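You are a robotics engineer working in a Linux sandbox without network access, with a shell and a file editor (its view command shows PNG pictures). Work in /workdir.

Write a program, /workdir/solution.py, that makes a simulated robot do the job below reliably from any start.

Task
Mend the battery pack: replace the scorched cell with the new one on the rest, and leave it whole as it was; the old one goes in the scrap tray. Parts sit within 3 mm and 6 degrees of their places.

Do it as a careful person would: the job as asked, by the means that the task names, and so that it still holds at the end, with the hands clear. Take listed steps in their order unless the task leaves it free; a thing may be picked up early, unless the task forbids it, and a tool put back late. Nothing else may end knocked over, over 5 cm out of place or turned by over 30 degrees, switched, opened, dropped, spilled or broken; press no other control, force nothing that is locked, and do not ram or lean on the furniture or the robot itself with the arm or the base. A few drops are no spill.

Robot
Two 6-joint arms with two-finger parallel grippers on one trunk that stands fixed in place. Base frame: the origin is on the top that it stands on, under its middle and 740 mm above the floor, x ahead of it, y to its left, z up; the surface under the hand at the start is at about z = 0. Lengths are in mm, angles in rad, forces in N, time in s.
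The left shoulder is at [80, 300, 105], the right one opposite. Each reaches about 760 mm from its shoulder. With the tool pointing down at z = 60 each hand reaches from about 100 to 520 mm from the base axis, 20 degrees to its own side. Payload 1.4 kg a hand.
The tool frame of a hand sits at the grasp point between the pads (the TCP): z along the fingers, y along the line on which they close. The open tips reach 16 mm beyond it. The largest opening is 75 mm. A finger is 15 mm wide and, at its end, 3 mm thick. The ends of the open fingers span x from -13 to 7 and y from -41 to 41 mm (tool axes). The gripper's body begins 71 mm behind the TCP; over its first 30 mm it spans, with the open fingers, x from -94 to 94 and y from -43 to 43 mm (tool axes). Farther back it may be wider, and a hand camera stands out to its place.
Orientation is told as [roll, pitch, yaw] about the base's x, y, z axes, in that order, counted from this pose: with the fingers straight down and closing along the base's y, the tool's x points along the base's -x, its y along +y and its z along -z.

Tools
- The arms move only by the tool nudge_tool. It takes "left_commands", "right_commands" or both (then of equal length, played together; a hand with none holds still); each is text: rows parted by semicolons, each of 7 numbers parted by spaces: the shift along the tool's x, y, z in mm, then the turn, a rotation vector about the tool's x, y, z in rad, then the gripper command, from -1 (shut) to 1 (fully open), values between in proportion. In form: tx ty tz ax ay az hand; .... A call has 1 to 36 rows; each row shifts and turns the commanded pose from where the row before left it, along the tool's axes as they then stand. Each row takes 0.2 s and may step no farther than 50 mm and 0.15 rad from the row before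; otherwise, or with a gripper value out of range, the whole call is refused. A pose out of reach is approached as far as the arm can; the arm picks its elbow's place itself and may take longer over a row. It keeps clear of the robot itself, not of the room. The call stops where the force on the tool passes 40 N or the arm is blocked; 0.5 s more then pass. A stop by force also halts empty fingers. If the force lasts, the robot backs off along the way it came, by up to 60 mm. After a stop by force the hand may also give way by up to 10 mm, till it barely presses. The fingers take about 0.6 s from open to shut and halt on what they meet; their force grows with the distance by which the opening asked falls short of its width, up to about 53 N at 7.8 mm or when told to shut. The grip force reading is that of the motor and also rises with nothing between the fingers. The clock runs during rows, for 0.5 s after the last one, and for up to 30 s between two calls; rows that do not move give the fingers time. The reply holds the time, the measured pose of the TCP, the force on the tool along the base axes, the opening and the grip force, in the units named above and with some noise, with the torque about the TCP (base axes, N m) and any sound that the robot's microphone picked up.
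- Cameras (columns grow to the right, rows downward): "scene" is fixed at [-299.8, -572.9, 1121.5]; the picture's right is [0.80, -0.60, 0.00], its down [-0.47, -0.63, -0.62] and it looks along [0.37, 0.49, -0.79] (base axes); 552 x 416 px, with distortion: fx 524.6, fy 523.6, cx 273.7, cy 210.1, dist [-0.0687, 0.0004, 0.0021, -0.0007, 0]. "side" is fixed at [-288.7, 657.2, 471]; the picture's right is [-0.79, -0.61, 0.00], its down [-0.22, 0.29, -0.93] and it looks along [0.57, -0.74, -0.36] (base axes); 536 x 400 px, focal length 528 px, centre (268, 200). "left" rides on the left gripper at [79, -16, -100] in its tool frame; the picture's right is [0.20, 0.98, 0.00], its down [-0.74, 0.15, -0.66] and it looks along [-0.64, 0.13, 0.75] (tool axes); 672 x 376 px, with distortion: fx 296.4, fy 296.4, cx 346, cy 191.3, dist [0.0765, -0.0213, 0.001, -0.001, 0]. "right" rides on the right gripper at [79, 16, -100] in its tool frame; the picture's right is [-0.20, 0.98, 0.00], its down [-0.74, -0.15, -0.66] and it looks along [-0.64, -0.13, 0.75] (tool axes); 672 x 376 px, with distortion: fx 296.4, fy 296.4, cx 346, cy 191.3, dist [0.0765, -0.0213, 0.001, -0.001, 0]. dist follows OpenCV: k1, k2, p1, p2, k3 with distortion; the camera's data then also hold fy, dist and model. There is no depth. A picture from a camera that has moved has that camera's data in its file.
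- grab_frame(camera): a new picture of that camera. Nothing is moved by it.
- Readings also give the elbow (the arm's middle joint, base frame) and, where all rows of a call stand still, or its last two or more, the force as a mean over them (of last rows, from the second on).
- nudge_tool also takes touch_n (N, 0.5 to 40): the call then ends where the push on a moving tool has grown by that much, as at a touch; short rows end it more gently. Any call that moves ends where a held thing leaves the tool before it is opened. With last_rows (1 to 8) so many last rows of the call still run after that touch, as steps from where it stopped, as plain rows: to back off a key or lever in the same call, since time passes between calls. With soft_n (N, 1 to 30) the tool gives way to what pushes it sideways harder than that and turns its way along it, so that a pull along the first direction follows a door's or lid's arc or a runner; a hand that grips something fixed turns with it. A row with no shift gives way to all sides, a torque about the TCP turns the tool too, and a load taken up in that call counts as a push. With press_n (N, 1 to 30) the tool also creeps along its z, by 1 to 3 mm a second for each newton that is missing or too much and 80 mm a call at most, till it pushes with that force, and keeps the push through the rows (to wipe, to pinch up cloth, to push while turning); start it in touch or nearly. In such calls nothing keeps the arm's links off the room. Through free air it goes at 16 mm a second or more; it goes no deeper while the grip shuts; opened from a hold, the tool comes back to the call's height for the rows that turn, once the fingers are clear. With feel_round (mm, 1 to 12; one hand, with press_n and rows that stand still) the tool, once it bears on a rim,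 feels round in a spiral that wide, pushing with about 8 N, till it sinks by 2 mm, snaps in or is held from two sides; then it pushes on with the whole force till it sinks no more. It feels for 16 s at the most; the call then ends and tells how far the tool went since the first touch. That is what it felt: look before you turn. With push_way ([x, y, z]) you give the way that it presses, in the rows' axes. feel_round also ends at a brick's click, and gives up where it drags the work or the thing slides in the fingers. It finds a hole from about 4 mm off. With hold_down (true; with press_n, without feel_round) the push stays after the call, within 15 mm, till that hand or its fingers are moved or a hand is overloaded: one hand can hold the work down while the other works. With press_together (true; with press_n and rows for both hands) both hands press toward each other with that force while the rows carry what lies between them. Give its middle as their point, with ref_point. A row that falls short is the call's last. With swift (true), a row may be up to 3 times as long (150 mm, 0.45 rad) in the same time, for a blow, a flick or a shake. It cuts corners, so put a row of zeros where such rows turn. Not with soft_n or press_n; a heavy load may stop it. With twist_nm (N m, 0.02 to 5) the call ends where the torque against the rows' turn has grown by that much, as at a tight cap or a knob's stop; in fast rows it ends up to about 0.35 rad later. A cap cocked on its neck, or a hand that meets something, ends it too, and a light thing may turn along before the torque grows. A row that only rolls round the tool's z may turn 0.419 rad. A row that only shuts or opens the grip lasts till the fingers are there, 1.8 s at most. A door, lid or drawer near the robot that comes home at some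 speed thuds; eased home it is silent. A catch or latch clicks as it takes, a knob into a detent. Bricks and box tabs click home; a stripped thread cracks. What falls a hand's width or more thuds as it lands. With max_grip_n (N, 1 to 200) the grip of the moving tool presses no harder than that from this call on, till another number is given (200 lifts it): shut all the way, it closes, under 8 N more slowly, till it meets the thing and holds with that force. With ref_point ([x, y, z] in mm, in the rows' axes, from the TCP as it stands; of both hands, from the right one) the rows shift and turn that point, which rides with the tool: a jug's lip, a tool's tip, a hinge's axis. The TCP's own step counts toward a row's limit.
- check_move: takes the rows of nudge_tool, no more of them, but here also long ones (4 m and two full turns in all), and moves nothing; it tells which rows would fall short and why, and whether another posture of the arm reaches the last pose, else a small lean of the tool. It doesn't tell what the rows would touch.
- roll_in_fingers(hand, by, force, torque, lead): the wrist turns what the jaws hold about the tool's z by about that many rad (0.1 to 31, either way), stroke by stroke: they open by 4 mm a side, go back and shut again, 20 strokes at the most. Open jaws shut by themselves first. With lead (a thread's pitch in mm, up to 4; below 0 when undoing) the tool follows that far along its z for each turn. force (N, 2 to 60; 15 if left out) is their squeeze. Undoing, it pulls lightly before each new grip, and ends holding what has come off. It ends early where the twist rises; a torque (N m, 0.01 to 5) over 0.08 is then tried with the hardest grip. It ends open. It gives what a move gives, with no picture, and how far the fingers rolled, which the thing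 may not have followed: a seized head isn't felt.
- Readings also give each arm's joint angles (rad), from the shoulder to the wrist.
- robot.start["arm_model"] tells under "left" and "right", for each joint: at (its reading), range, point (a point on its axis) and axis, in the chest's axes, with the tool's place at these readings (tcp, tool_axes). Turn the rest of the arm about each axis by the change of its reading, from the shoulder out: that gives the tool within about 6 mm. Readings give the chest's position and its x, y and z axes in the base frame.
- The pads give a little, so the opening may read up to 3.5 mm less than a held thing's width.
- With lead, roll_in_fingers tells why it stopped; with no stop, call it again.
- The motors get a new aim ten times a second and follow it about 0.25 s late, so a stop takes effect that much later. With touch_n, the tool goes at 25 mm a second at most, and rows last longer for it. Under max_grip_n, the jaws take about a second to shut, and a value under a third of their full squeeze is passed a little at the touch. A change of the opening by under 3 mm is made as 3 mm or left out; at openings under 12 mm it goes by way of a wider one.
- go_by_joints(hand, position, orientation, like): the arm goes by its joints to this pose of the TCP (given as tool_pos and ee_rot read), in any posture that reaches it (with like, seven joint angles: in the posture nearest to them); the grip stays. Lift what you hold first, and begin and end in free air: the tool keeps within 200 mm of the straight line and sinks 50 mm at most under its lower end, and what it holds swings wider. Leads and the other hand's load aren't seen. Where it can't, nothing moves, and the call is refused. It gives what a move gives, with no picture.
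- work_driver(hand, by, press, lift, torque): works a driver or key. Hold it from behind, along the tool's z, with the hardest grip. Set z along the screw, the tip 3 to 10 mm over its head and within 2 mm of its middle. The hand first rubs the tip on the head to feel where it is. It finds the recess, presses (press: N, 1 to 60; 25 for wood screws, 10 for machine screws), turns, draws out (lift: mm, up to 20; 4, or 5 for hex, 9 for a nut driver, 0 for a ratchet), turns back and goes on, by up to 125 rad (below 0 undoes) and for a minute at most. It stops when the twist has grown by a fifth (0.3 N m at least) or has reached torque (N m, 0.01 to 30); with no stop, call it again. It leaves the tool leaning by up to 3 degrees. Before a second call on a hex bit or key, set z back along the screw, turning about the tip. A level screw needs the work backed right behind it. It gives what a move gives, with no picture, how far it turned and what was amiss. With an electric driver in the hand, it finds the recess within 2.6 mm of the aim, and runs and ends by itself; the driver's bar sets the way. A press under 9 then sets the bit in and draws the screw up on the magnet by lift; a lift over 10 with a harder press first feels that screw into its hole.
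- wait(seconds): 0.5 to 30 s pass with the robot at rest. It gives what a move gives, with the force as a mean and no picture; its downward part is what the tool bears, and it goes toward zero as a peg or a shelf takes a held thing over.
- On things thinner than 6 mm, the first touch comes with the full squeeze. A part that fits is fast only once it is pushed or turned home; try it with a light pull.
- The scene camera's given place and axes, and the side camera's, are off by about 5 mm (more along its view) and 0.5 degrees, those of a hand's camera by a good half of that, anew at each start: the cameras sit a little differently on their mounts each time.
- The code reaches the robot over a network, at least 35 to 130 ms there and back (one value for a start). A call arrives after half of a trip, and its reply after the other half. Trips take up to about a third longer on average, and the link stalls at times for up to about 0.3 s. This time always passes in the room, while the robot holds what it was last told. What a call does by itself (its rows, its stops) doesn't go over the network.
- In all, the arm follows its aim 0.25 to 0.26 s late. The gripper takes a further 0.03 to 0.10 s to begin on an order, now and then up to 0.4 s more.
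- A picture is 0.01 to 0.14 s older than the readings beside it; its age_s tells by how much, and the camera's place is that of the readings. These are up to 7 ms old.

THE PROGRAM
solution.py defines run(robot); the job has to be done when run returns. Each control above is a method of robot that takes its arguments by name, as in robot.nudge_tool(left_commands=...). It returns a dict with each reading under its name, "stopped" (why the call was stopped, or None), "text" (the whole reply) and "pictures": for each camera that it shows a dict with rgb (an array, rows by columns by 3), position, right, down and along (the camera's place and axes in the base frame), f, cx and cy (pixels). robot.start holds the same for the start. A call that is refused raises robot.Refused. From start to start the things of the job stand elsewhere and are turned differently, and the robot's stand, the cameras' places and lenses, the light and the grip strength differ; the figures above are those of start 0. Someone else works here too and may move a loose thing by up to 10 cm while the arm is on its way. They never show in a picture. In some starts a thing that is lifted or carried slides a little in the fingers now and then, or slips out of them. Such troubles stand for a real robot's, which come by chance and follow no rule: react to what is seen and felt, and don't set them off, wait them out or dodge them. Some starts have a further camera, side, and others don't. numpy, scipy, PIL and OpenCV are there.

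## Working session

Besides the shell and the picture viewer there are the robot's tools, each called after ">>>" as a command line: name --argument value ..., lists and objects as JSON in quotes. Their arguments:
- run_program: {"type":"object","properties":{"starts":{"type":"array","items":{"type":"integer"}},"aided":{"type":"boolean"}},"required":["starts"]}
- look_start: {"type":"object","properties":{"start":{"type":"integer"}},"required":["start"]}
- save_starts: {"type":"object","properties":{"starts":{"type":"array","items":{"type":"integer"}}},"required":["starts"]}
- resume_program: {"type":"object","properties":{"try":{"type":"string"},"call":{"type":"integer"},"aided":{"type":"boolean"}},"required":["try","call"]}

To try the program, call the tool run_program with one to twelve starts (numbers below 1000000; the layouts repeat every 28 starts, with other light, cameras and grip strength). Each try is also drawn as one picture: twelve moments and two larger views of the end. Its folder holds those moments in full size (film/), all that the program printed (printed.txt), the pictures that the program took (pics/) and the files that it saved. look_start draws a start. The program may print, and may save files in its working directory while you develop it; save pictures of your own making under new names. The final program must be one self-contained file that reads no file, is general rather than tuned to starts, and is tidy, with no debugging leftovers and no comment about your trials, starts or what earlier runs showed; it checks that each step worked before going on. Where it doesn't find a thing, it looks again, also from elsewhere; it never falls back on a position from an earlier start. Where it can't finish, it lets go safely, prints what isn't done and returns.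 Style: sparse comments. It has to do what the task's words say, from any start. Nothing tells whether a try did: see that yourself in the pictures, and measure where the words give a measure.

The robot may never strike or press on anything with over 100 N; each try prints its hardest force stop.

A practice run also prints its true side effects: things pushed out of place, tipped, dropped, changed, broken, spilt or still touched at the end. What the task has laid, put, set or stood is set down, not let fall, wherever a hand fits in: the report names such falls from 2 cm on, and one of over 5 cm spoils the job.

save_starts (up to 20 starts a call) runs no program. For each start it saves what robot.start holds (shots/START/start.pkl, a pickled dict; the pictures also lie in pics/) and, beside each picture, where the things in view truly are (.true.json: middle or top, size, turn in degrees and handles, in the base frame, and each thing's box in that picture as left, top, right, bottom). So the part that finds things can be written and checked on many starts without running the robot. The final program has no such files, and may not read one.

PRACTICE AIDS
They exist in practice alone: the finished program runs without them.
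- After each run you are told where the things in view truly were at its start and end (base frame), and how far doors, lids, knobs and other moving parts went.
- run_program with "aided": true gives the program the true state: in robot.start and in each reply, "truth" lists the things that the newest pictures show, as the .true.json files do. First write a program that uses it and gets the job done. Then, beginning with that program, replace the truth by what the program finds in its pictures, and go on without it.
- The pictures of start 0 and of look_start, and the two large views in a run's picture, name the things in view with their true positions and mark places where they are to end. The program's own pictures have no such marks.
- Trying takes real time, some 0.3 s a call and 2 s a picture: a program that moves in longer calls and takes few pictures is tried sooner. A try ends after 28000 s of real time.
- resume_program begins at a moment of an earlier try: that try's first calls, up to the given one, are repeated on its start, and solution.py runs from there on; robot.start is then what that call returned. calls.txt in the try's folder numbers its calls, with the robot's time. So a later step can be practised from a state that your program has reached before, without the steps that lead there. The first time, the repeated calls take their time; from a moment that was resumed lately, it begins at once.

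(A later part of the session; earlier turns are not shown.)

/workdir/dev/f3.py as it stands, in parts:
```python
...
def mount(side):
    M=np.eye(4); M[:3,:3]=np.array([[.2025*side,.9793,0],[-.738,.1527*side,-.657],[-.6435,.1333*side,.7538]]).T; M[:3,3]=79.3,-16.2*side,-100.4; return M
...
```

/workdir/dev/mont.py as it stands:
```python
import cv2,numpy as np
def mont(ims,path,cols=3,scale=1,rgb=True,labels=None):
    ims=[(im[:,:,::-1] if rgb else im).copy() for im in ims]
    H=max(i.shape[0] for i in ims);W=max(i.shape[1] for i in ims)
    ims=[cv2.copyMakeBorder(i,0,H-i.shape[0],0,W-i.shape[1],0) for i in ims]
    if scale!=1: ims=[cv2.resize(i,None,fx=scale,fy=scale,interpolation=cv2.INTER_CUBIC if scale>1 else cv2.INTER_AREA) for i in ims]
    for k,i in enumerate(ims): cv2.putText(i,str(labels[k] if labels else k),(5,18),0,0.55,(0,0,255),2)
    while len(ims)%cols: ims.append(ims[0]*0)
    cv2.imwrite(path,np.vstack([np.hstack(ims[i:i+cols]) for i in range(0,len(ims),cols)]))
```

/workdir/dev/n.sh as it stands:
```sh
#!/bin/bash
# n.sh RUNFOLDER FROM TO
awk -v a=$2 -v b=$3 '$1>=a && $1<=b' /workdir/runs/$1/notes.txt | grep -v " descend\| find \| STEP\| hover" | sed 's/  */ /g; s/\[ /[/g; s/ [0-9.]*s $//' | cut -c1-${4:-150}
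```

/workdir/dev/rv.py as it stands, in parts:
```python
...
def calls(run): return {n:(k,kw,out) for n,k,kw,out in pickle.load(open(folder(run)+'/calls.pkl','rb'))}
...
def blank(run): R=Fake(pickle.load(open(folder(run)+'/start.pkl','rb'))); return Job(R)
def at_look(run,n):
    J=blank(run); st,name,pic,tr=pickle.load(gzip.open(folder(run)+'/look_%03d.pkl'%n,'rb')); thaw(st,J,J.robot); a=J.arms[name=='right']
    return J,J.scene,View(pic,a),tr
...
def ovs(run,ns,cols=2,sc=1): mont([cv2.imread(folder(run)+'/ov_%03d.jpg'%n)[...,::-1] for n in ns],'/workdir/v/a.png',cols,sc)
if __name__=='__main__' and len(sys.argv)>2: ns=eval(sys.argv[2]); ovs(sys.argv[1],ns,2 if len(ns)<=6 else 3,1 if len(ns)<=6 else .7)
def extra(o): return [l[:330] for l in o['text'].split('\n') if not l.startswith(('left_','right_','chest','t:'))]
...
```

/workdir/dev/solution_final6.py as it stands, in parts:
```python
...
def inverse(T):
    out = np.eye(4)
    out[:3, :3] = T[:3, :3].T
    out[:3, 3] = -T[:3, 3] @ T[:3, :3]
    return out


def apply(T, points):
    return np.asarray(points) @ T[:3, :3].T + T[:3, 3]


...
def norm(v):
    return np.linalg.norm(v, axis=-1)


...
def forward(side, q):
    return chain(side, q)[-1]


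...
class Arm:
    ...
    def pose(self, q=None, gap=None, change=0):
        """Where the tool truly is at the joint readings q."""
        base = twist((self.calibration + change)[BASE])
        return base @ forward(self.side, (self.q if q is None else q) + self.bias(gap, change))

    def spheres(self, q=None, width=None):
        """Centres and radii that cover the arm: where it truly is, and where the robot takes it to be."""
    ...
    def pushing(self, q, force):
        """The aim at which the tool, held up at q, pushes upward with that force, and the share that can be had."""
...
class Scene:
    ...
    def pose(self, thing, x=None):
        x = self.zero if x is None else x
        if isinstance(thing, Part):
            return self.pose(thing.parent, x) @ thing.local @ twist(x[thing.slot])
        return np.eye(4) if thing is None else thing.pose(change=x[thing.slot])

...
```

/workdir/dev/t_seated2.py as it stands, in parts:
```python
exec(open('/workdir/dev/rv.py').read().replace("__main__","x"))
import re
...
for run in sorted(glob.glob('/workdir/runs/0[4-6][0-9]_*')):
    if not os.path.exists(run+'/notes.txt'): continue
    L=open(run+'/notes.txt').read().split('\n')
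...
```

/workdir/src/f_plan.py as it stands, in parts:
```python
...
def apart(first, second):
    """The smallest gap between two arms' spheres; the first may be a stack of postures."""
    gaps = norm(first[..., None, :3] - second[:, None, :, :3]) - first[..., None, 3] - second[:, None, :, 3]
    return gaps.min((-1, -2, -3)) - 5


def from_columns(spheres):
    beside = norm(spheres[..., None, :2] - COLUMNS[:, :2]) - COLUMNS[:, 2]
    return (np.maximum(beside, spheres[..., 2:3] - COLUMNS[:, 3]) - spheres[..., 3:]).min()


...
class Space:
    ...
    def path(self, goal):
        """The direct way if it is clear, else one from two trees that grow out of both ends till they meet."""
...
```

```bash
cd /workdir && cat > dev/t_ins.py <<'E'
exec(open('/workdir/dev/rv.py').read().replace("__main__","x"))
import re
rows=[]
for run in sorted(glob.glob('/workdir/runs/0[4-7][0-9]_*')):
    if not os.path.exists(run+'/notes.txt'): continue
    L=open(run+'/notes.txt').read().split('\n'); run=os.path.basename(run)
    for i,l in enumerate(L):
        if re.search(r' lower \w+ new cell',l):
            lk=[m for m in L[max(i-6,0):i] if ' look ' in m]
            if not lk: continue
            n=int(lk[-1].split()[0])
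            try: J,S,v,tr=at_look(run,n)
            except Exception as e: continue
            if S.new.parent not in J.arms: continue
            loc=S.new.local
            eye=apply(inverse(loc),v.arm.mount[:3,3])
            ang=np.degrees(np.arctan2(abs(eye[0]),eye[2]))
            mis=next((m for m in L[i:i+30] if 'misfit' in m),'')
            m=re.search(r'new\(([-\d]+),([-\d]+),([-\d]+)\|.*cel\(([-\d]+),([-\d]+),([-\d]+)\|',lk[-1])
            e=np.array(m.groups(),float) if m else np.zeros(6); d=S.pose(S.shell)[:3,:3].T@(e[:3]-e[3:])
            rows.append((ang,run,d,mis[12:]))
for r in sorted(rows,key=lambda r:r[0]): print('%3.0f'%r[0],r[1],r[2].round(0),r[3])
E
timeout 550 python3 dev/t_ins.py
```

```text
  4 067_start6041 [-1.  4. -0.] misfit [ 0.  -0.  -0.6  0.  -0.1 -0.1]
 19 059_start4017 [-0.  1. -2.] misfit [-0.9  0.1 -0.3 -0.9  0.1  0. ]
 19 067_start6033 [ 1. -1. -3.] misfit [-1.   0.1 -0.7 -1.   0.1 -0.2]
 20 063_start5013 [ 1.  4. -2.] misfit [-0.4  0.1 -0.8 -0.4  0.1 -0.2]
 20 063_start5025 [ 0. -1. -2.] misfit [-0.9  0.  -0.9 -0.9  0.  -0.4]
 20 053_start3021 [71.  0. -1.] misfit [-0.3 -0.1  0.6 -0.3 -0.1  0.6]
 20 054_start3021 [-1. -1. -1.] misfit [-0.1 -0.  -0.1 -0.1 -0.  -0.3]
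 20 063_start5009 [-70.  -1.  -0.] misfit [-1.  -0.1  0.7 -1.  -0.2 -0.2]
 28 067_start6045 [-1.  0.  1.] misfit [-1.   0.  -0.5 -1.  -0.2  0.2]
 28 063_start5015 [ 1.  2. -0.] misfit [-0.8 -0.1  0.2 -0.8 -0.1 -0.9]
 28 063_start4025 [ 1.  2. -1.] misfit [-0.5 -0.  -0.5 -0.5 -0.1 -0.3]
 34 056_start3031 [-2. -1. -3.] misfit [ 1.9  0.1 -0.5  0.8 -0.2 11.4]
 35 053_start3016 [-1.  2. -1.] misfit [-0.9 -0.1 -0.2 -0.9 -0.1 -0.2]
 35 043_start2037 [-2.  2. -2.] misfit [-0.5 -0.  -0.1 -0.5  0.1  0.4]
 35 063_start5032 [-1.  3.  0.] misfit [-0.5  0.   0.9 -0.5  0.1  0.3]
 36 043_start2027 [-1.  2. -0.] misfit [-0.8  0.1 -0.2 -0.8  0.1 -0.3]
 36 053_start3011 [-0. -1.  1.] misfit [-1.2  0.1 -0.5 -1.2  0.  -0.1]
 36 043_start2028 [ 0.  1. -0.] misfit [-1.1 -0.  -0.7 -1.1 -0.2  0.2]
 36 067_start6025 [ 3.  1. -1.] misfit [ 0.4  0.1 -0.6  0.4  0.1 -0.9]
 36 063_start5022 [-1. -1. -1.] misfit [-0.2  0.   0.9 -0.2 -0.   0.1]
 36 063_start5012 [0. 0. 0.] misfit [-1.   0.1  0.2 -1.   0.3 -0. ]
 36 067_start6023 [-1.  2. -1.] misfit [-0.7 -0.  -0.1 -0.7 -0.1 -1.3]
 36 054_start3007 [ 1. -1.  0.] misfit [-1.1 -0.   0.3 -1.1 -0.2 -0.1]
 36 041_start2026 [-69.  -1.   1.] misfit [-0.9 -0.1 -0.3 -0.9 -0.1 -0.1]
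 43 071_start6057 [-70.   1.  -0.] misfit [-1.2  0.5 -0.1 -1.2  0.5 -0. ]
 43 071_start3036 [-1.  1. -2.] misfit [-0.   0.1  0.3 -0.  -0.   0.4]
 43 071_start6052 [ 1. -2. -1.] misfit [-0.1 -0.1  0.4 -0.1 -0.5  0.1]
 43 063_start5018 [-71.  -2.   0.] misfit [ 0.4 -0.  -0.5  0.4 -0.1 -0.5]
 43 056_start3033 [-1. -1. -1.] misfit [-1.1  0.   0.3 -1.1  0.   0.5]
 43 067_start6036 [68.  2.  1.] misfit [-1.1 -0.2 -0.1 -1.1 -0.3  0.8]
 43 059_start4041 [-1. -1. -0.] misfit [-0.8  0.   0.3 -0.8 -0.   0.8]
 43 059_start4007 [-0.  2. -0.] misfit [-0.7 -0.1 -0.6 -0.7 -0.1 -0.7]
 43 047_start2091 [0. 0. 0.] misfit [-0.6  0.   0.9 -0.6  0.  -1.2]
 43 041_start2022 [-0. -0.  1.] misfit [-1.1  0.   1.1 -1.1  0.1  0.2]
 43 059_start4013 [-1.  0. -0.] misfit [-1.1  0.1  1.4 -1.1  0.1  0.6]
 43 067_start6027 [ 2.  1. -2.] misfit [-0.  -0.  -0.2 -0.   0.  -0.5]
 43 067_start6022 [-0. -1.  0.] misfit [-1.1  0.  -0.3 -1.1 -0.  -0.6]
 44 043_start2032 [70.  0.  1.] misfit [-0.6  0.1 -0.6 -0.6  0.2 -0.5]
 44 054_start3014 [ 0.  1. -0.] misfit [-0.5  0.   1.7 -0.6  0.1 -1.7]
 44 067_start6029 [ 1. -1. -0.] misfit [-0.9  0.   0.2 -0.9 -0.   0.4]
 44 067_start6039 [-1.  1.  1.] misfit [-0.3  0.1 -0.7 -0.3  0.1 -0.8]
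 44 053_start3014 [ 0.  0. -1.] misfit [-0.6  0.   0.5 -0.6  0.1 -1. ]
 44 047_start2063 [0. 0. 0.] misfit [-0.3  0.  -0.8 -0.3  0.  -0.4]
 44 059_start4081 [ 1.  3. -2.] misfit [-0.1  0.  -0.3 -0.1 -0.   0.2]
 44 071_start3041 [ 1.  2. -1.] misfit [-1.3 -0.   0.2 -1.3  0.1  0.2]
 44 067_start6028 [70. -0.  1.] misfit [-1.   0.1  0.7 -1.   0.2 -0.4]
 44 047_start2060 [0. 0. 0.] misfit [ 0.2  0.1 -0.   0.2  0.  -0.9]
 44 059_start4011 [-0.  1. -1.] misfit [ 0.1  0.  -0.6  0.1 -0.  -0.2]
 44 056_start3029 [ 2.  1. -3.] misfit [ 1.7  0.1 -0.6  0.7  0.  11. ]
 44 053_start3017 [ 0. -1. -2.] misfit [ 0.2 -0.   0.9  0.2  0.  -0. ]
 44 043_start2035 [0. 0. 0.] misfit [-0.4 -0.  -0.4 -0.4 -0.   0.1]
 45 063_start5052 [-1.  0. -1.] misfit [-0.5 -0.1  2.4 -0.5 -0.2 -0.5]
 51 063_start4009 [-3.  1. -1.] misfit [-1.7  0.2 11.4 -2.7 -0.2 -0.3]
 51 059_start4023 [-1. -0.  0.] misfit [-0.6  0.1 -0.7 -0.6  0.1 -0.5]
 51 059_start4018 [-0. -1. -0.] misfit [-0.2 -0.   0.2 -0.2 -0.1  0.1]
 51 041_start2019 [ 0. -4.  1.] misfit [-0.9 -0.1 -0.4 -0.9 -0.1 -0.2]
 51 056_start3027 [ 1. -3.  0.] misfit [ 0.1 -0.  -0.2  0.1 -0.  -0.6]
 52 065_start4009 [1. 2. 0.] misfit [-0.8  0.1  1.2 -0.8 -0.  -0.7]
 52 053_start3007 [-2. -1. -1.] misfit [-1.1 -0.   0.3 -1.1 -0.2 -0.1]
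 52 063_start5054 [-0. -1.  0.] misfit [-0.3 -0.  -0.3 -0.3 -0.1 -0.4]
 52 059_start4053 [ 1.  3. -1.] misfit [-0.3 -0.   0.4 -0.3 -0.   0.4]
 52 067_start6034 [-1.  1.  0.] misfit [-0.1 -0.  -0.4 -0.1 -0.  -0.4]
 52 059_start4005 [-1.  2.  0.] misfit [-0.  -0.   0.5 -0.  -0.   0.3]
 59 071_start3041 [-4.  2. -2.] misfit [ 2.2 -0.4 -0.2  0.9 -1.1 12.8]
 67 067_start6041 [ 1.  1. -2.] misfit [ 1.   0.  -1.2 -0.1 -0.2 10.9]
```

```bash
cd /workdir && cat > solution.py <<'E'
def run(robot):
    s = robot.start
    for k in s:
        if k.startswith(('left_', 'right_')) and 'elbow' not in k and 'torque' not in k: print(k, s[k], end='; ')
    r = robot.grab_frame(camera='scene')
    print([(t['name'], t.get('centre'), t.get('yaw'), t.get('tilt')) for t in r.get('truth', []) if any(k in t['name'] for k in ('cell', 'shell'))])
E
```

```text
(no output)
```

>>> resume_program --try "068_start3036" --call 155 --aided true

```text
start 3036: the program ran to its end; ended at 335 s after 1 calls; force stops 0; side effects: pack cell3 is still touched; pack burnt is still touched; picture: runs/072_start3036/film.png
truly, at the start (base frame, mm): battery shell middle [417.0, -17.0, 8.0], turned -119.0 degrees; cell middle [518.0, 329.0, 9.0], turned -139.0 degrees; battery lid middle [411.0, -14.0, 15.0], turned -119.0 degrees; lid clip middle [462.0, 77.0, 15.0], turned -119.0 degrees; lid clip middle [361.0, -105.0, 15.0], turned -119.0 degrees; scrap tray top [388.0, -283.0, 4.0], turned -65.0 degrees; scrap tray middle [388.0, -283.0, 14.0], turned -65.0 degrees; rest middle [370.0, 260.0, 7.0], turned -90.0 degrees; orange keycap middle [331.0, 522.0, 12.0], turned -90.0 degrees; red keycap middle [273.0, 522.0, 12.0], turned -90.0 degrees; thumb nut middle [390.0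, 580.0, 12.0], turned 0.0 degrees; switch plate middle [450.0, 580.0, 16.0], turned -90.0 degrees; keycap board middle [365.0, 580.0, 7.0], turned -90.0 degrees; leaflet middle [635.0, -27.0, 133.0], turned -92.0 degrees
truly, at the end (base frame, mm): battery shell middle [238.0, 5.0, 8.0], turned -111.0 degrees; cell middle [518.0, 329.0, 9.0], turned -139.0 degrees; cell middle [195.0, -89.0, 12.0], turned -112.0 degrees; battery lid middle [349.0, 30.0, 9.0], turned -112.0 degrees; lid clip middle [268.0, 249.0, 13.0], turned -112.0 degrees; lid clip middle [270.0, -169.0, 13.0], turned -112.0 degrees; scorched cell middle [220.0, -25.0, 12.0], turned -111.0 degrees; scrap tray top [388.0, -283.0, 4.0], turned -65.0 degrees; scrap tray middle [388.0, -283.0, 14.0], turned -65.0 degrees; rest middle [370.0, 260.0, 7.0], turned -90.0 degrees; leaflet middle [635.0, -27.0, 133.0], turned -92.0 degrees
left_tool_pos [214.0, -32.7, 31.6]; left_ee_rot [0.084, -0.726, -2.003]; left_force [2.0, 1.9, 4.9]; left_mean force [2.26, 1.62, 4.98]; left_gripper_width 16.6; left_grasp_force 58.0; left_joint angles [0.976, 0.119, 0.0, 2.178, 0.339, 1.019, -0.85]; right_tool_pos [173.0, -58.7, 31.8]; right_ee_rot [-0.515, -0.092, 2.438]; right_force [-2.8, 0.6, 24.3]; right_mean force [-2.83, 1.1, 24.54]; right_gripper_width 0.0; right_grasp_force 36.4; right_joint angles [1.388, -0.305, 0.0, 2.576, 0.377, 1.747, -1.07]; [('battery shell', [238.0, 5.0, 8.0], -111.0, 0), ('cell', [518.0, 329.0, 9.0], -139.0, 0), ('scorched cell', [220.0, -25.0, 12.0], -111.0, 0)]
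```

>>> resume_program --try "068_start3036" --call 158 --aided true

```text
start 3036: the program ran to its end; ended at 339 s after 1 calls; force stops 0; side effects: pack cell3 is still touched; pack burnt is still touched; picture: runs/073_start3036/film.png
truly, at the start (base frame, mm): battery shell middle [417.0, -17.0, 8.0], turned -119.0 degrees; cell middle [518.0, 329.0, 9.0], turned -139.0 degrees; battery lid middle [411.0, -14.0, 15.0], turned -119.0 degrees; lid clip middle [462.0, 77.0, 15.0], turned -119.0 degrees; lid clip middle [361.0, -105.0, 15.0], turned -119.0 degrees; scrap tray top [388.0, -283.0, 4.0], turned -65.0 degrees; scrap tray middle [388.0, -283.0, 14.0], turned -65.0 degrees; rest middle [370.0, 260.0, 7.0], turned -90.0 degrees; orange keycap middle [331.0, 522.0, 12.0], turned -90.0 degrees; red keycap middle [273.0, 522.0, 12.0], turned -90.0 degrees; thumb nut middle [390.0, 580.0, 12.0], turned 0.0 degrees; switch plate middle [450.0, 580.0, 16.0], turned -90.0 degrees; keycap board middle [365.0, 580.0, 7.0], turned -90.0 degrees; leaflet middle [635.0, -27.0, 133.0], turned -92.0 degrees
truly, at the end (base frame, mm): battery shell middle [238.0, 5.0, 8.0], turned -111.0 degrees; cell middle [270.0, 104.0, 12.0], turned -111.0 degrees; cell middle [245.0, 40.0, 12.0], turned -111.0 degrees; cell middle [518.0, 329.0, 9.0], turned -139.0 degrees; cell middle [195.0, -89.0, 12.0], turned -112.0 degrees; battery lid middle [349.0, 30.0, 9.0], turned -112.0 degrees; lid clip middle [268.0, 249.0, 13.0], turned -112.0 degrees; lid clip middle [270.0, -169.0, 13.0], turned -112.0 degrees; scorched cell middle [220.0, -25.0, 13.0], turned -111.0 degrees; scrap tray top [388.0, -283.0, 4.0], turned -65.0 degrees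; scrap tray middle [388.0, -283.0, 14.0], turned -65.0 degrees; rest middle [370.0, 260.0, 7.0], turned -90.0 degrees; leaflet middle [635.0, -27.0, 133.0], turned -92.0 degrees
left_tool_pos [218.2, -34.7, 35.5]; left_ee_rot [0.108, -0.731, -2.019]; left_force [-0.3, 2.4, -12.5]; left_gripper_width 16.6; left_grasp_force 57.8; left_joint angles [0.97, 0.113, 0.0, 2.173, 0.333, 1.023, -0.857]; right_tool_pos [173.4, -59.0, 31.8]; right_ee_rot [-0.515, -0.092, 2.437]; right_force [-2.8, 1.3, 24.1]; right_gripper_width 0.0; right_grasp_force 36.8; right_joint angles [1.388, -0.305, 0.0, 2.576, 0.377, 1.747, -1.07]; [('battery shell', [238.0, 5.0, 8.0], -111.0, 0), ('cell', [270.0, 104.0, 12.0], -111.0, 0), ('cell', [245.0, 40.0, 12.0], -111.0, 0), ('cell', [518.0, 329.0, 9.0], -139.0, 0), ('cell', [195.0, -89.0, 12.0], -112.0, 0), ('scorched cell', [220.0, -25.0, 13.0], -111.0, 0)]
```

```bash
cd /workdir && cat > solution.py <<'E'
def run(robot):
    s = robot.start
    print(s['stopped'], '|', s['text'][:1500])
    r = robot.grab_frame(camera='scene')
    print([(t['name'], t.get('centre'), t.get('yaw'), t.get('tilt')) for t in r.get('truth', []) if any(k in t['name'] for k in ('cell', 'shell'))])
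E
```

```text
(no output)
```

>>> resume_program --try "068_start3036" --call 159 --aided true

```text
start 3036: the program ran to its end; ended at 340 s after 1 calls; force stops 0; side effects: pack cell3 is still touched; pack burnt is still touched; picture: runs/074_start3036/film.png
truly, at the start (base frame, mm): battery shell middle [417.0, -17.0, 8.0], turned -119.0 degrees; cell middle [518.0, 329.0, 9.0], turned -139.0 degrees; battery lid middle [411.0, -14.0, 15.0], turned -119.0 degrees; lid clip middle [462.0, 77.0, 15.0], turned -119.0 degrees; lid clip middle [361.0, -105.0, 15.0], turned -119.0 degrees; scrap tray top [388.0, -283.0, 4.0], turned -65.0 degrees; scrap tray middle [388.0, -283.0, 14.0], turned -65.0 degrees; rest middle [370.0, 260.0, 7.0], turned -90.0 degrees; orange keycap middle [331.0, 522.0, 12.0], turned -90.0 degrees; red keycap middle [273.0, 522.0, 12.0], turned -90.0 degrees; thumb nut middle [390.0, 580.0, 12.0], turned 0.0 degrees; switch plate middle [450.0, 580.0, 16.0], turned -90.0 degrees; keycap board middle [365.0, 580.0, 7.0], turned -90.0 degrees; leaflet middle [635.0, -27.0, 133.0], turned -92.0 degrees
truly, at the end (base frame, mm): battery shell middle [238.0, 5.0, 8.0], turned -111.0 degrees; cell middle [270.0, 104.0, 12.0], turned -111.0 degrees; cell middle [245.0, 39.0, 12.0], turned -111.0 degrees; cell middle [518.0, 329.0, 9.0], turned -139.0 degrees; cell middle [195.0, -89.0, 12.0], turned -112.0 degrees; battery lid middle [349.0, 30.0, 9.0], turned -112.0 degrees; lid clip middle [268.0, 249.0, 13.0], turned -112.0 degrees; lid clip middle [270.0, -169.0, 13.0], turned -112.0 degrees; scorched cell middle [220.0, -26.0, 14.0], turned -111.0 degrees; scrap tray top [388.0, -283.0,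 4.0], turned -65.0 degrees; scrap tray middle [388.0, -283.0, 14.0], turned -65.0 degrees; rest middle [370.0, 260.0, 7.0], turned -90.0 degrees; leaflet middle [635.0, -27.0, 133.0], turned -92.0 degrees
stopped in row 3 (left hand): the arm was blocked; the commanded pose is now the measured one | t: 340.1
left_tool_pos: [216.1, -33.3, 34.3]
left_ee_rot: [0.093, -0.733, -2.007]
left_force: [-0.8, -1.3, -2.7]
left_wrist_torque: [0.22, 0.01, 0.04]
left_gripper_width: 16.6
left_grasp_force: 57.8
left_joint angles: [0.97, 0.113, 0.0, 2.176, 0.339, 1.018, -0.852]
left_elbow: [88.1, 258.8, 367.0]
right_tool_pos: [183.5, -56.1, 41.7]
right_ee_rot: [-0.559, -0.065, 2.43]
right_force: [1.5, -0.9, 4.4]
right_wrist_torque: [-0.04, 0.01, 0.03]
right_gripper_width: 0.0
right_grasp_force: 36.9
right_joint angles: [1.375, -0.314, 0.0, 2.562, 0.372, 1.785, -1.093]
right_elbow: [47.9, -360.1, 355.9]
left joints allow a turn about the tool's z of: [1.222, -3.142]
chest position: [-0.2, 0.1, 104.9]
chest axes: [[1.0, 0.0, 0.0], [0.0, 1.0, 0.0], [0.0, 0.0, 1.0]]
stops so far: 1
stopped in row 3 (left hand): the arm was blocked; the commanded pose is now the measured one
[('battery shell', [238.0, 5.0, 8.0], -111.0, 0), ('cell', [270.0, 104.0, 12.0], -111.0, 0), ('cell', [245.0, 39.0, 12.0], -111.0, 0), ('cell', [518.0, 329.0, 9.0], -139.0, 0), ('cell', [195.0, -89.0, 12.0], -112.0, 0), ('scorched cell', [220.0, -26.0, 14.0], -111.0, 1)]
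```

```bash
cd /workdir && cat > dev/t_blk.py <<'E'
exec(open('/workdir/dev/rv.py').read().replace("__main__","x"))
J=blank('071_start3036'); L,R=J.arms
def q_of(r,s): return np.array([-s * r[0], r[1], r[3] - np.pi / 2, r[4], s * (r[5] - np.pi / 2), -s * r[6]])
L.q=q_of([0.976, 0.119, 0.0, 2.178, 0.339, 1.019, -0.85],1); R.q=q_of([1.388, -0.305, 0.0, 2.576, 0.377, 1.747, -1.07],-1)
L.width=16.6; R.width=0
print(L.q,R.q)
for f in (8,12,15.5,19.4,23,27,35):
    aim,share=L.pushing(L.q,f); d=forward(1,aim)-forward(1,L.q)
    ra=R.pushing(R.q,-35)[0]
    print(f,(aim-L.q).round(3),round(share,2),d[:3,3].round(0),'lag',norm(apply(d,[0,0,-60])).round(0),'apart',apart(L.spheres(aim),R.spheres()).round(0),apart(L.spheres(aim),R.spheres(ra)).round(0),'col',from_columns(L.spheres(aim)[1,:-3]).round(0))
print('now',apart(L.spheres(),R.spheres()))
ra,sh=R.pushing(R.q,-35); d=forward(-1,ra)-forward(-1,R.q); print((ra-R.q).round(3),sh,d[:3,3],norm(apply(d,[0,0,-60])))
E
python3 dev/t_blk.py; grep -h "blocked" runs/0[3-7]*/notes.txt | wc -l; grep -B2 -H "blocked" runs/0[4-7]*/notes.txt | cut -c1-190 | tail -70
```

```text
[-0.98  0.12  0.61  0.34 -0.55  0.85] [ 1.39 -0.3   1.01  0.38 -0.18 -1.07]
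8 [ 0.   -0.04 -0.04 -0.08 -0.05  0.  ] 1.0 [ 10. -29.  41.] lag 42.0 apart 11.0 39.0 col 119.0
12 [ 0.   -0.06 -0.06 -0.11 -0.07  0.  ] 1.0 [ 14. -40.  58.] lag 60.0 apart 8.0 45.0 col 121.0
15.5 [ 0.   -0.08 -0.07 -0.14 -0.09  0.01] 1.0 [ 16. -49.  74.] lag 75.0 apart 8.0 43.0 col 122.0
19.4 [ 0.   -0.09 -0.09 -0.18 -0.11  0.01] 1.0 [ 18. -57.  93.] lag 92.0 apart 11.0 42.0 col 123.0
23 [ 0.   -0.1  -0.1  -0.2  -0.12  0.01] 0.96 [ 20. -63. 105.] lag 104.0 apart 14.0 43.0 col 123.0
27 [ 0.   -0.1  -0.09 -0.2  -0.12  0.01] 0.83 [ 20. -63. 105.] lag 103.0 apart 14.0 43.0 col 123.0
35 [ 0.   -0.1  -0.09 -0.2  -0.12  0.01] 0.64 [ 20. -63. 104.] lag 103.0 apart 14.0 43.0 col 123.0
now 7.190603227919809
[0.   0.09 0.12 0.26 0.17 0.07] 0.7909059639630885 [ -49.24 -105.53  -65.39] 105.439119764856
8
runs/053_start3017/notes.txt- 81 209.7 close_on right clip T(-3,-0,11|-0,t32) 62.9
runs/053_start3017/notes.txt- 81 209.7 hover right clip T(-3,-0,11|-0,t32)
runs/053_start3017/notes.txt: 82 215.2   ! nudge_tool stopped in row 25 (right hand): the arm was blocked; the commanded pose is now the measured one None 
--
runs/059_start4009/notes.txt-188 433.7   push r 12 [315.  133.8  30.9] F [-1. -1. -8.] other z 27.4 [ 0.  1. 30.]
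runs/059_start4009/notes.txt-189 434.9   push r 16 [315.5 135.1  34.6] F [ -2.  -4. -10.] other z 27.4 [ 0. -0. 31.]
runs/059_start4009/notes.txt:190 436.7   ! nudge_tool stopped in row 3 (right hand): the arm was blocked; the commanded pose is now the measured one None 
--
runs/063_start4009/notes.txt-191 434.4   push r 8 [313.1 135.7  28.1] F [ 3.  4. -5.] other z 27.4 [-0.  1. 32.]
runs/063_start4009/notes.txt-192 435.7   push r 12 [313.2 136.4  29.7] F [ 2.  1. -7.] other z 27.4 [ 1.  0. 32.]
runs/063_start4009/notes.txt:193 437.4   ! nudge_tool stopped in row 3 (right hand): the arm was blocked; the commanded pose is now the measured one None 
--
runs/065_start4009/notes.txt-309 636.2 park new cell pack .
runs/065_start4009/notes.txt-310 640.5 lay_down right . T(335,-230,9|-113,t0)
runs/065_start4009/notes.txt:311 650.3   ! nudge_tool stopped in row 29 (right hand): the arm was blocked (forearm on something outside); the commanded pose is now the measured one None 
```

```bash
cd /workdir && dev/n.sh 059_start4009 184 235 170; echo; dev/n.sh 063_start4009 188 200 170; python3 - <<'E'
exec(open('/workdir/dev/rv.py').read().replace("__main__","x"))
for run,ns in (('059_start4009',range(186,192)),('063_start4009',range(190,195))):
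    C=calls(run)
    for n in ns:
        k,kw,o=C[n]; print(n,o['t'],o['right_tool_pos'],o['right_joint angles'],o['right_force'],o['left_tool_pos'],extra(o)[1:3] if o['stopped'] else '')
E
```

```text
184 427.9 settle True [-0.5 -0.2 -1. ] [-0.6 -0.1 0. ]
185 429.7 settle True [-0. 0.9 3. ] [0. -0.5 0.1]
186 431.3 grip r 0 16.6
187 432.5 push r 8 [314.7 133.6 30. ] F [-1. -2. -7.] other z 27.4 [1. 0. 32.]
188 433.7 push r 12 [315. 133.8 30.9] F [-1. -1. -8.] other z 27.4 [0. 1. 30.]
189 434.9 push r 16 [315.5 135.1 34.6] F [-2. -4. -10.] other z 27.4 [0. -0. 31.]
190 436.7 ! nudge_tool stopped in row 3 (right hand): the arm was blocked; the commanded pose is now the measured one None 
190 436.7 SETBACK the right hand was held up
190 436.7 recover
190 436.7 withdraw
192 440.3 grip r 31 30.6
194 441.9 pull_out scorched cell scrap tray .
195 447.2 hold_down right cell T(-14,-5,23|-111,t29) 0
197 453.2 look r pack OK [-1.6 -1.3 1.4] [-0.5 -0.2 0.2] pack+conn+cell+cell+scor 0.78; scra 0.77 0.3s cel(-16,1,0|1)
199 455.5 look r pack OK [0.3 0.5 -0.7] [0.1 0.1 0. ] pack+conn+cell+scor 0.73; scra 0.60 0.3s cel(-16,1,0|1)
200 457.0 settle True [0.5 -0. 0.9] [-0. -0. 0.1]
202 460.6 push r -35 [306.1 77.7 29.4] F [0. 0. 19.] other z 421.1 [0. 1. 2.]
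202 460.6 close_on left scorched cell T(-8,0,12|180,t32) 30.8
204 464.4 look l pack MISS [0.3 -1.8 -0.1] [-0.3 -0.2 -0.1] scra 0.94; clip 0.73 0.9s cel(-15,1,0|1)
204 464.4 SETBACK the pack is not where it was
204 464.4 recover
204 464.4 withdraw
206 469.6 pull_out scorched cell scrap tray .
209 477.6 look l pack OK [2.3 1.2 0.1] [-0.1 -0.2 -0.5] pack+conn+cell+cell+cell 0.80; scra 1.00 0.3s cel(-18,2,0|0)
210 485.0 hold_down right cell T(-14,-5,23|-111,t29) 0
212 490.4 look r pack OK [-1. -1.8 -0.6] [0. 0.3 0.1] pack+conn+cell+cell+scor 0.71; scra 0.56; new 1.00 0.3s cel(-17,2,1|1)
214 492.9 look r pack OK [-0. -0.4 0.4] [-0.1 0. 0.1] pack+conn+cell+scor 0.72; scra 0.58 0.2s cel(-16,2,1|1)
216 495.3 settle True [-0.4 -0.2 -0.8] [-0.3 0.5 -0. ]
218 498.9 push r -35 [305.3 77.4 30.8] F [-1. -1. 18.] other z 417.4 [-1. -2. 3.]
218 498.9 close_on left scorched cell T(-3,-0,14|-0,t24) 30.8
220 506.2 look l pack OK [1.2 0.6 0.1] [0.1 -0.1 0.3] pack+conn+cell+cell+cell+scor 0.64; scra 1.00 0.2s cel(-16,2,1|1)
222 508.8 look l pack OK [138.2 -0.3 -0.1] [-0.2 -0. -0.4] pack+cell 0.88; scra 1.00 0.7s cel(-17,3,0|0)
222 508.8 SETBACK the scorched cell has moved
222 508.8 recover
222 508.8 withdraw
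225 515.3 pull_out scorched cell scrap tray .
226 523.5 hold_down right cell T(-14,-5,23|-111,t29) 0
228 525.5 look r pack OK [-138.4 -0.6 -0.5] [0.3 0.2 0.4] pack+conn+cell+cell+cell+scor 0.78; scra 1.00 0.7s cel(-15,3,0|1)
230 528.6 look r pack OK [-0.2 -1.1 0.8] [-0.3 -0.2 0.1] pack+conn+cell+scor 0.76; scra 0.89; new 1.00 0.2s cel(-15,2,0|1)
232 531.2 look r pack OK [-0.1 0.7 0.2] [0. 0. 0.1] pack+conn+cell+scor 0.76; scra 0.98 0.2s cel(-15,2,0|1)
235 534.6 settle True [-0.3 0.1 0.5] [-0.1 0.5 -0. ]

189 431.6 settle True [0.2 0.8 0.5] [-0.3 -0.6 0.3]
190 433.2 grip r 0 16.6
191 434.4 push r 8 [313.1 135.7 28.1] F [3. 4. -5.] other z 27.4 [-0. 1. 32.]
192 435.7 push r 12 [313.2 136.4 29.7] F [2. 1. -7.] other z 27.4 [1. 0. 32.]
193 437.4 ! nudge_tool stopped in row 3 (right hand): the arm was blocked; the commanded pose is now the measured one None 
193 437.4 SETBACK the right hand was held up
193 437.4 SETBACK the scorched cell sits too tight
193 437.4 recover
193 437.4 withdraw
195 441.0 grip r 31 30.6
198 444.7 pull_out scorched cell scrap tray .
199 449.6 hold_down right cell T(-14,-5,23|-111,t29) 0
186 431.3 [321.2, 142.3, 32.3] [0.988, 0.747, 0.0, 1.189, 0.782, 1.293, -0.503] [-0.6, -2.7, 4.8] [320.1, 214.6, 28.1] 
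187 432.5 [323.5, 142.2, 36.0] [0.984, 0.744, 0.0, 1.185, 0.784, 1.292, -0.506] [-0.8, -1.5, -7.2] [320.1, 214.6, 28.2] 
188 433.7 [323.0, 142.9, 37.1] [0.986, 0.742, 0.0, 1.183, 0.784, 1.292, -0.504] [-0.7, -1.3, -8.4] [320.1, 214.7, 28.2] 
189 434.9 [323.6, 143.7, 40.7] [0.984, 0.74, 0.0, 1.173, 0.792, 1.29, -0.506] [-2.5, -3.8, -10.2] [320.1, 214.7, 28.2] 
190 436.7 [337.7, 171.2, 98.4] [0.983, 0.674, 0.0, 1.124, 0.716, 1.262, -0.504] [-0.1, -0.3, 1.2] [324.8, 212.5, 36.8] ['stops so far: 1', 'stopped in row 3 (right hand): the arm was blocked; the commanded pose is now the measured one']
191 438.7 [335.1, 167.7, 90.6] [0.983, 0.682, 0.0, 1.129, 0.73, 1.262, -0.506] [-0.5, 0.4, 0.8] [315.2, 231.2, 62.5] 
190 433.2 [321.5, 145.3, 31.6] [0.988, 0.759, 0.0, 1.175, 0.782, 1.281, -0.503] [-1.7, -2.5, 3.1] [318.2, 216.5, 28.1] 
191 434.4 [322.7, 146.0, 35.7] [0.986, 0.754, 0.0, 1.169, 0.785, 1.281, -0.504] [3.2, 4.5, -4.6] [318.2, 216.5, 28.1] 
192 435.7 [323.1, 146.6, 37.5] [0.986, 0.752, 0.0, 1.168, 0.784, 1.279, -0.504] [1.6, 1.4, -6.8] [318.1, 216.5, 28.2] 
193 437.4 [322.2, 145.4, 34.6] [0.984, 0.754, 0.0, 1.173, 0.784, 1.278, -0.504] [-0.8, -0.8, -0.1] [322.9, 214.4, 37.0] ['stops so far: 1', 'stopped in row 3 (right hand): the arm was blocked; the commanded pose is now the measured one']
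194 439.4 [322.2, 145.2, 34.4] [0.984, 0.754, 0.0, 1.173, 0.784, 1.278, -0.504] [0.0, -0.1, -1.1] [312.0, 232.7, 63.3] 
```

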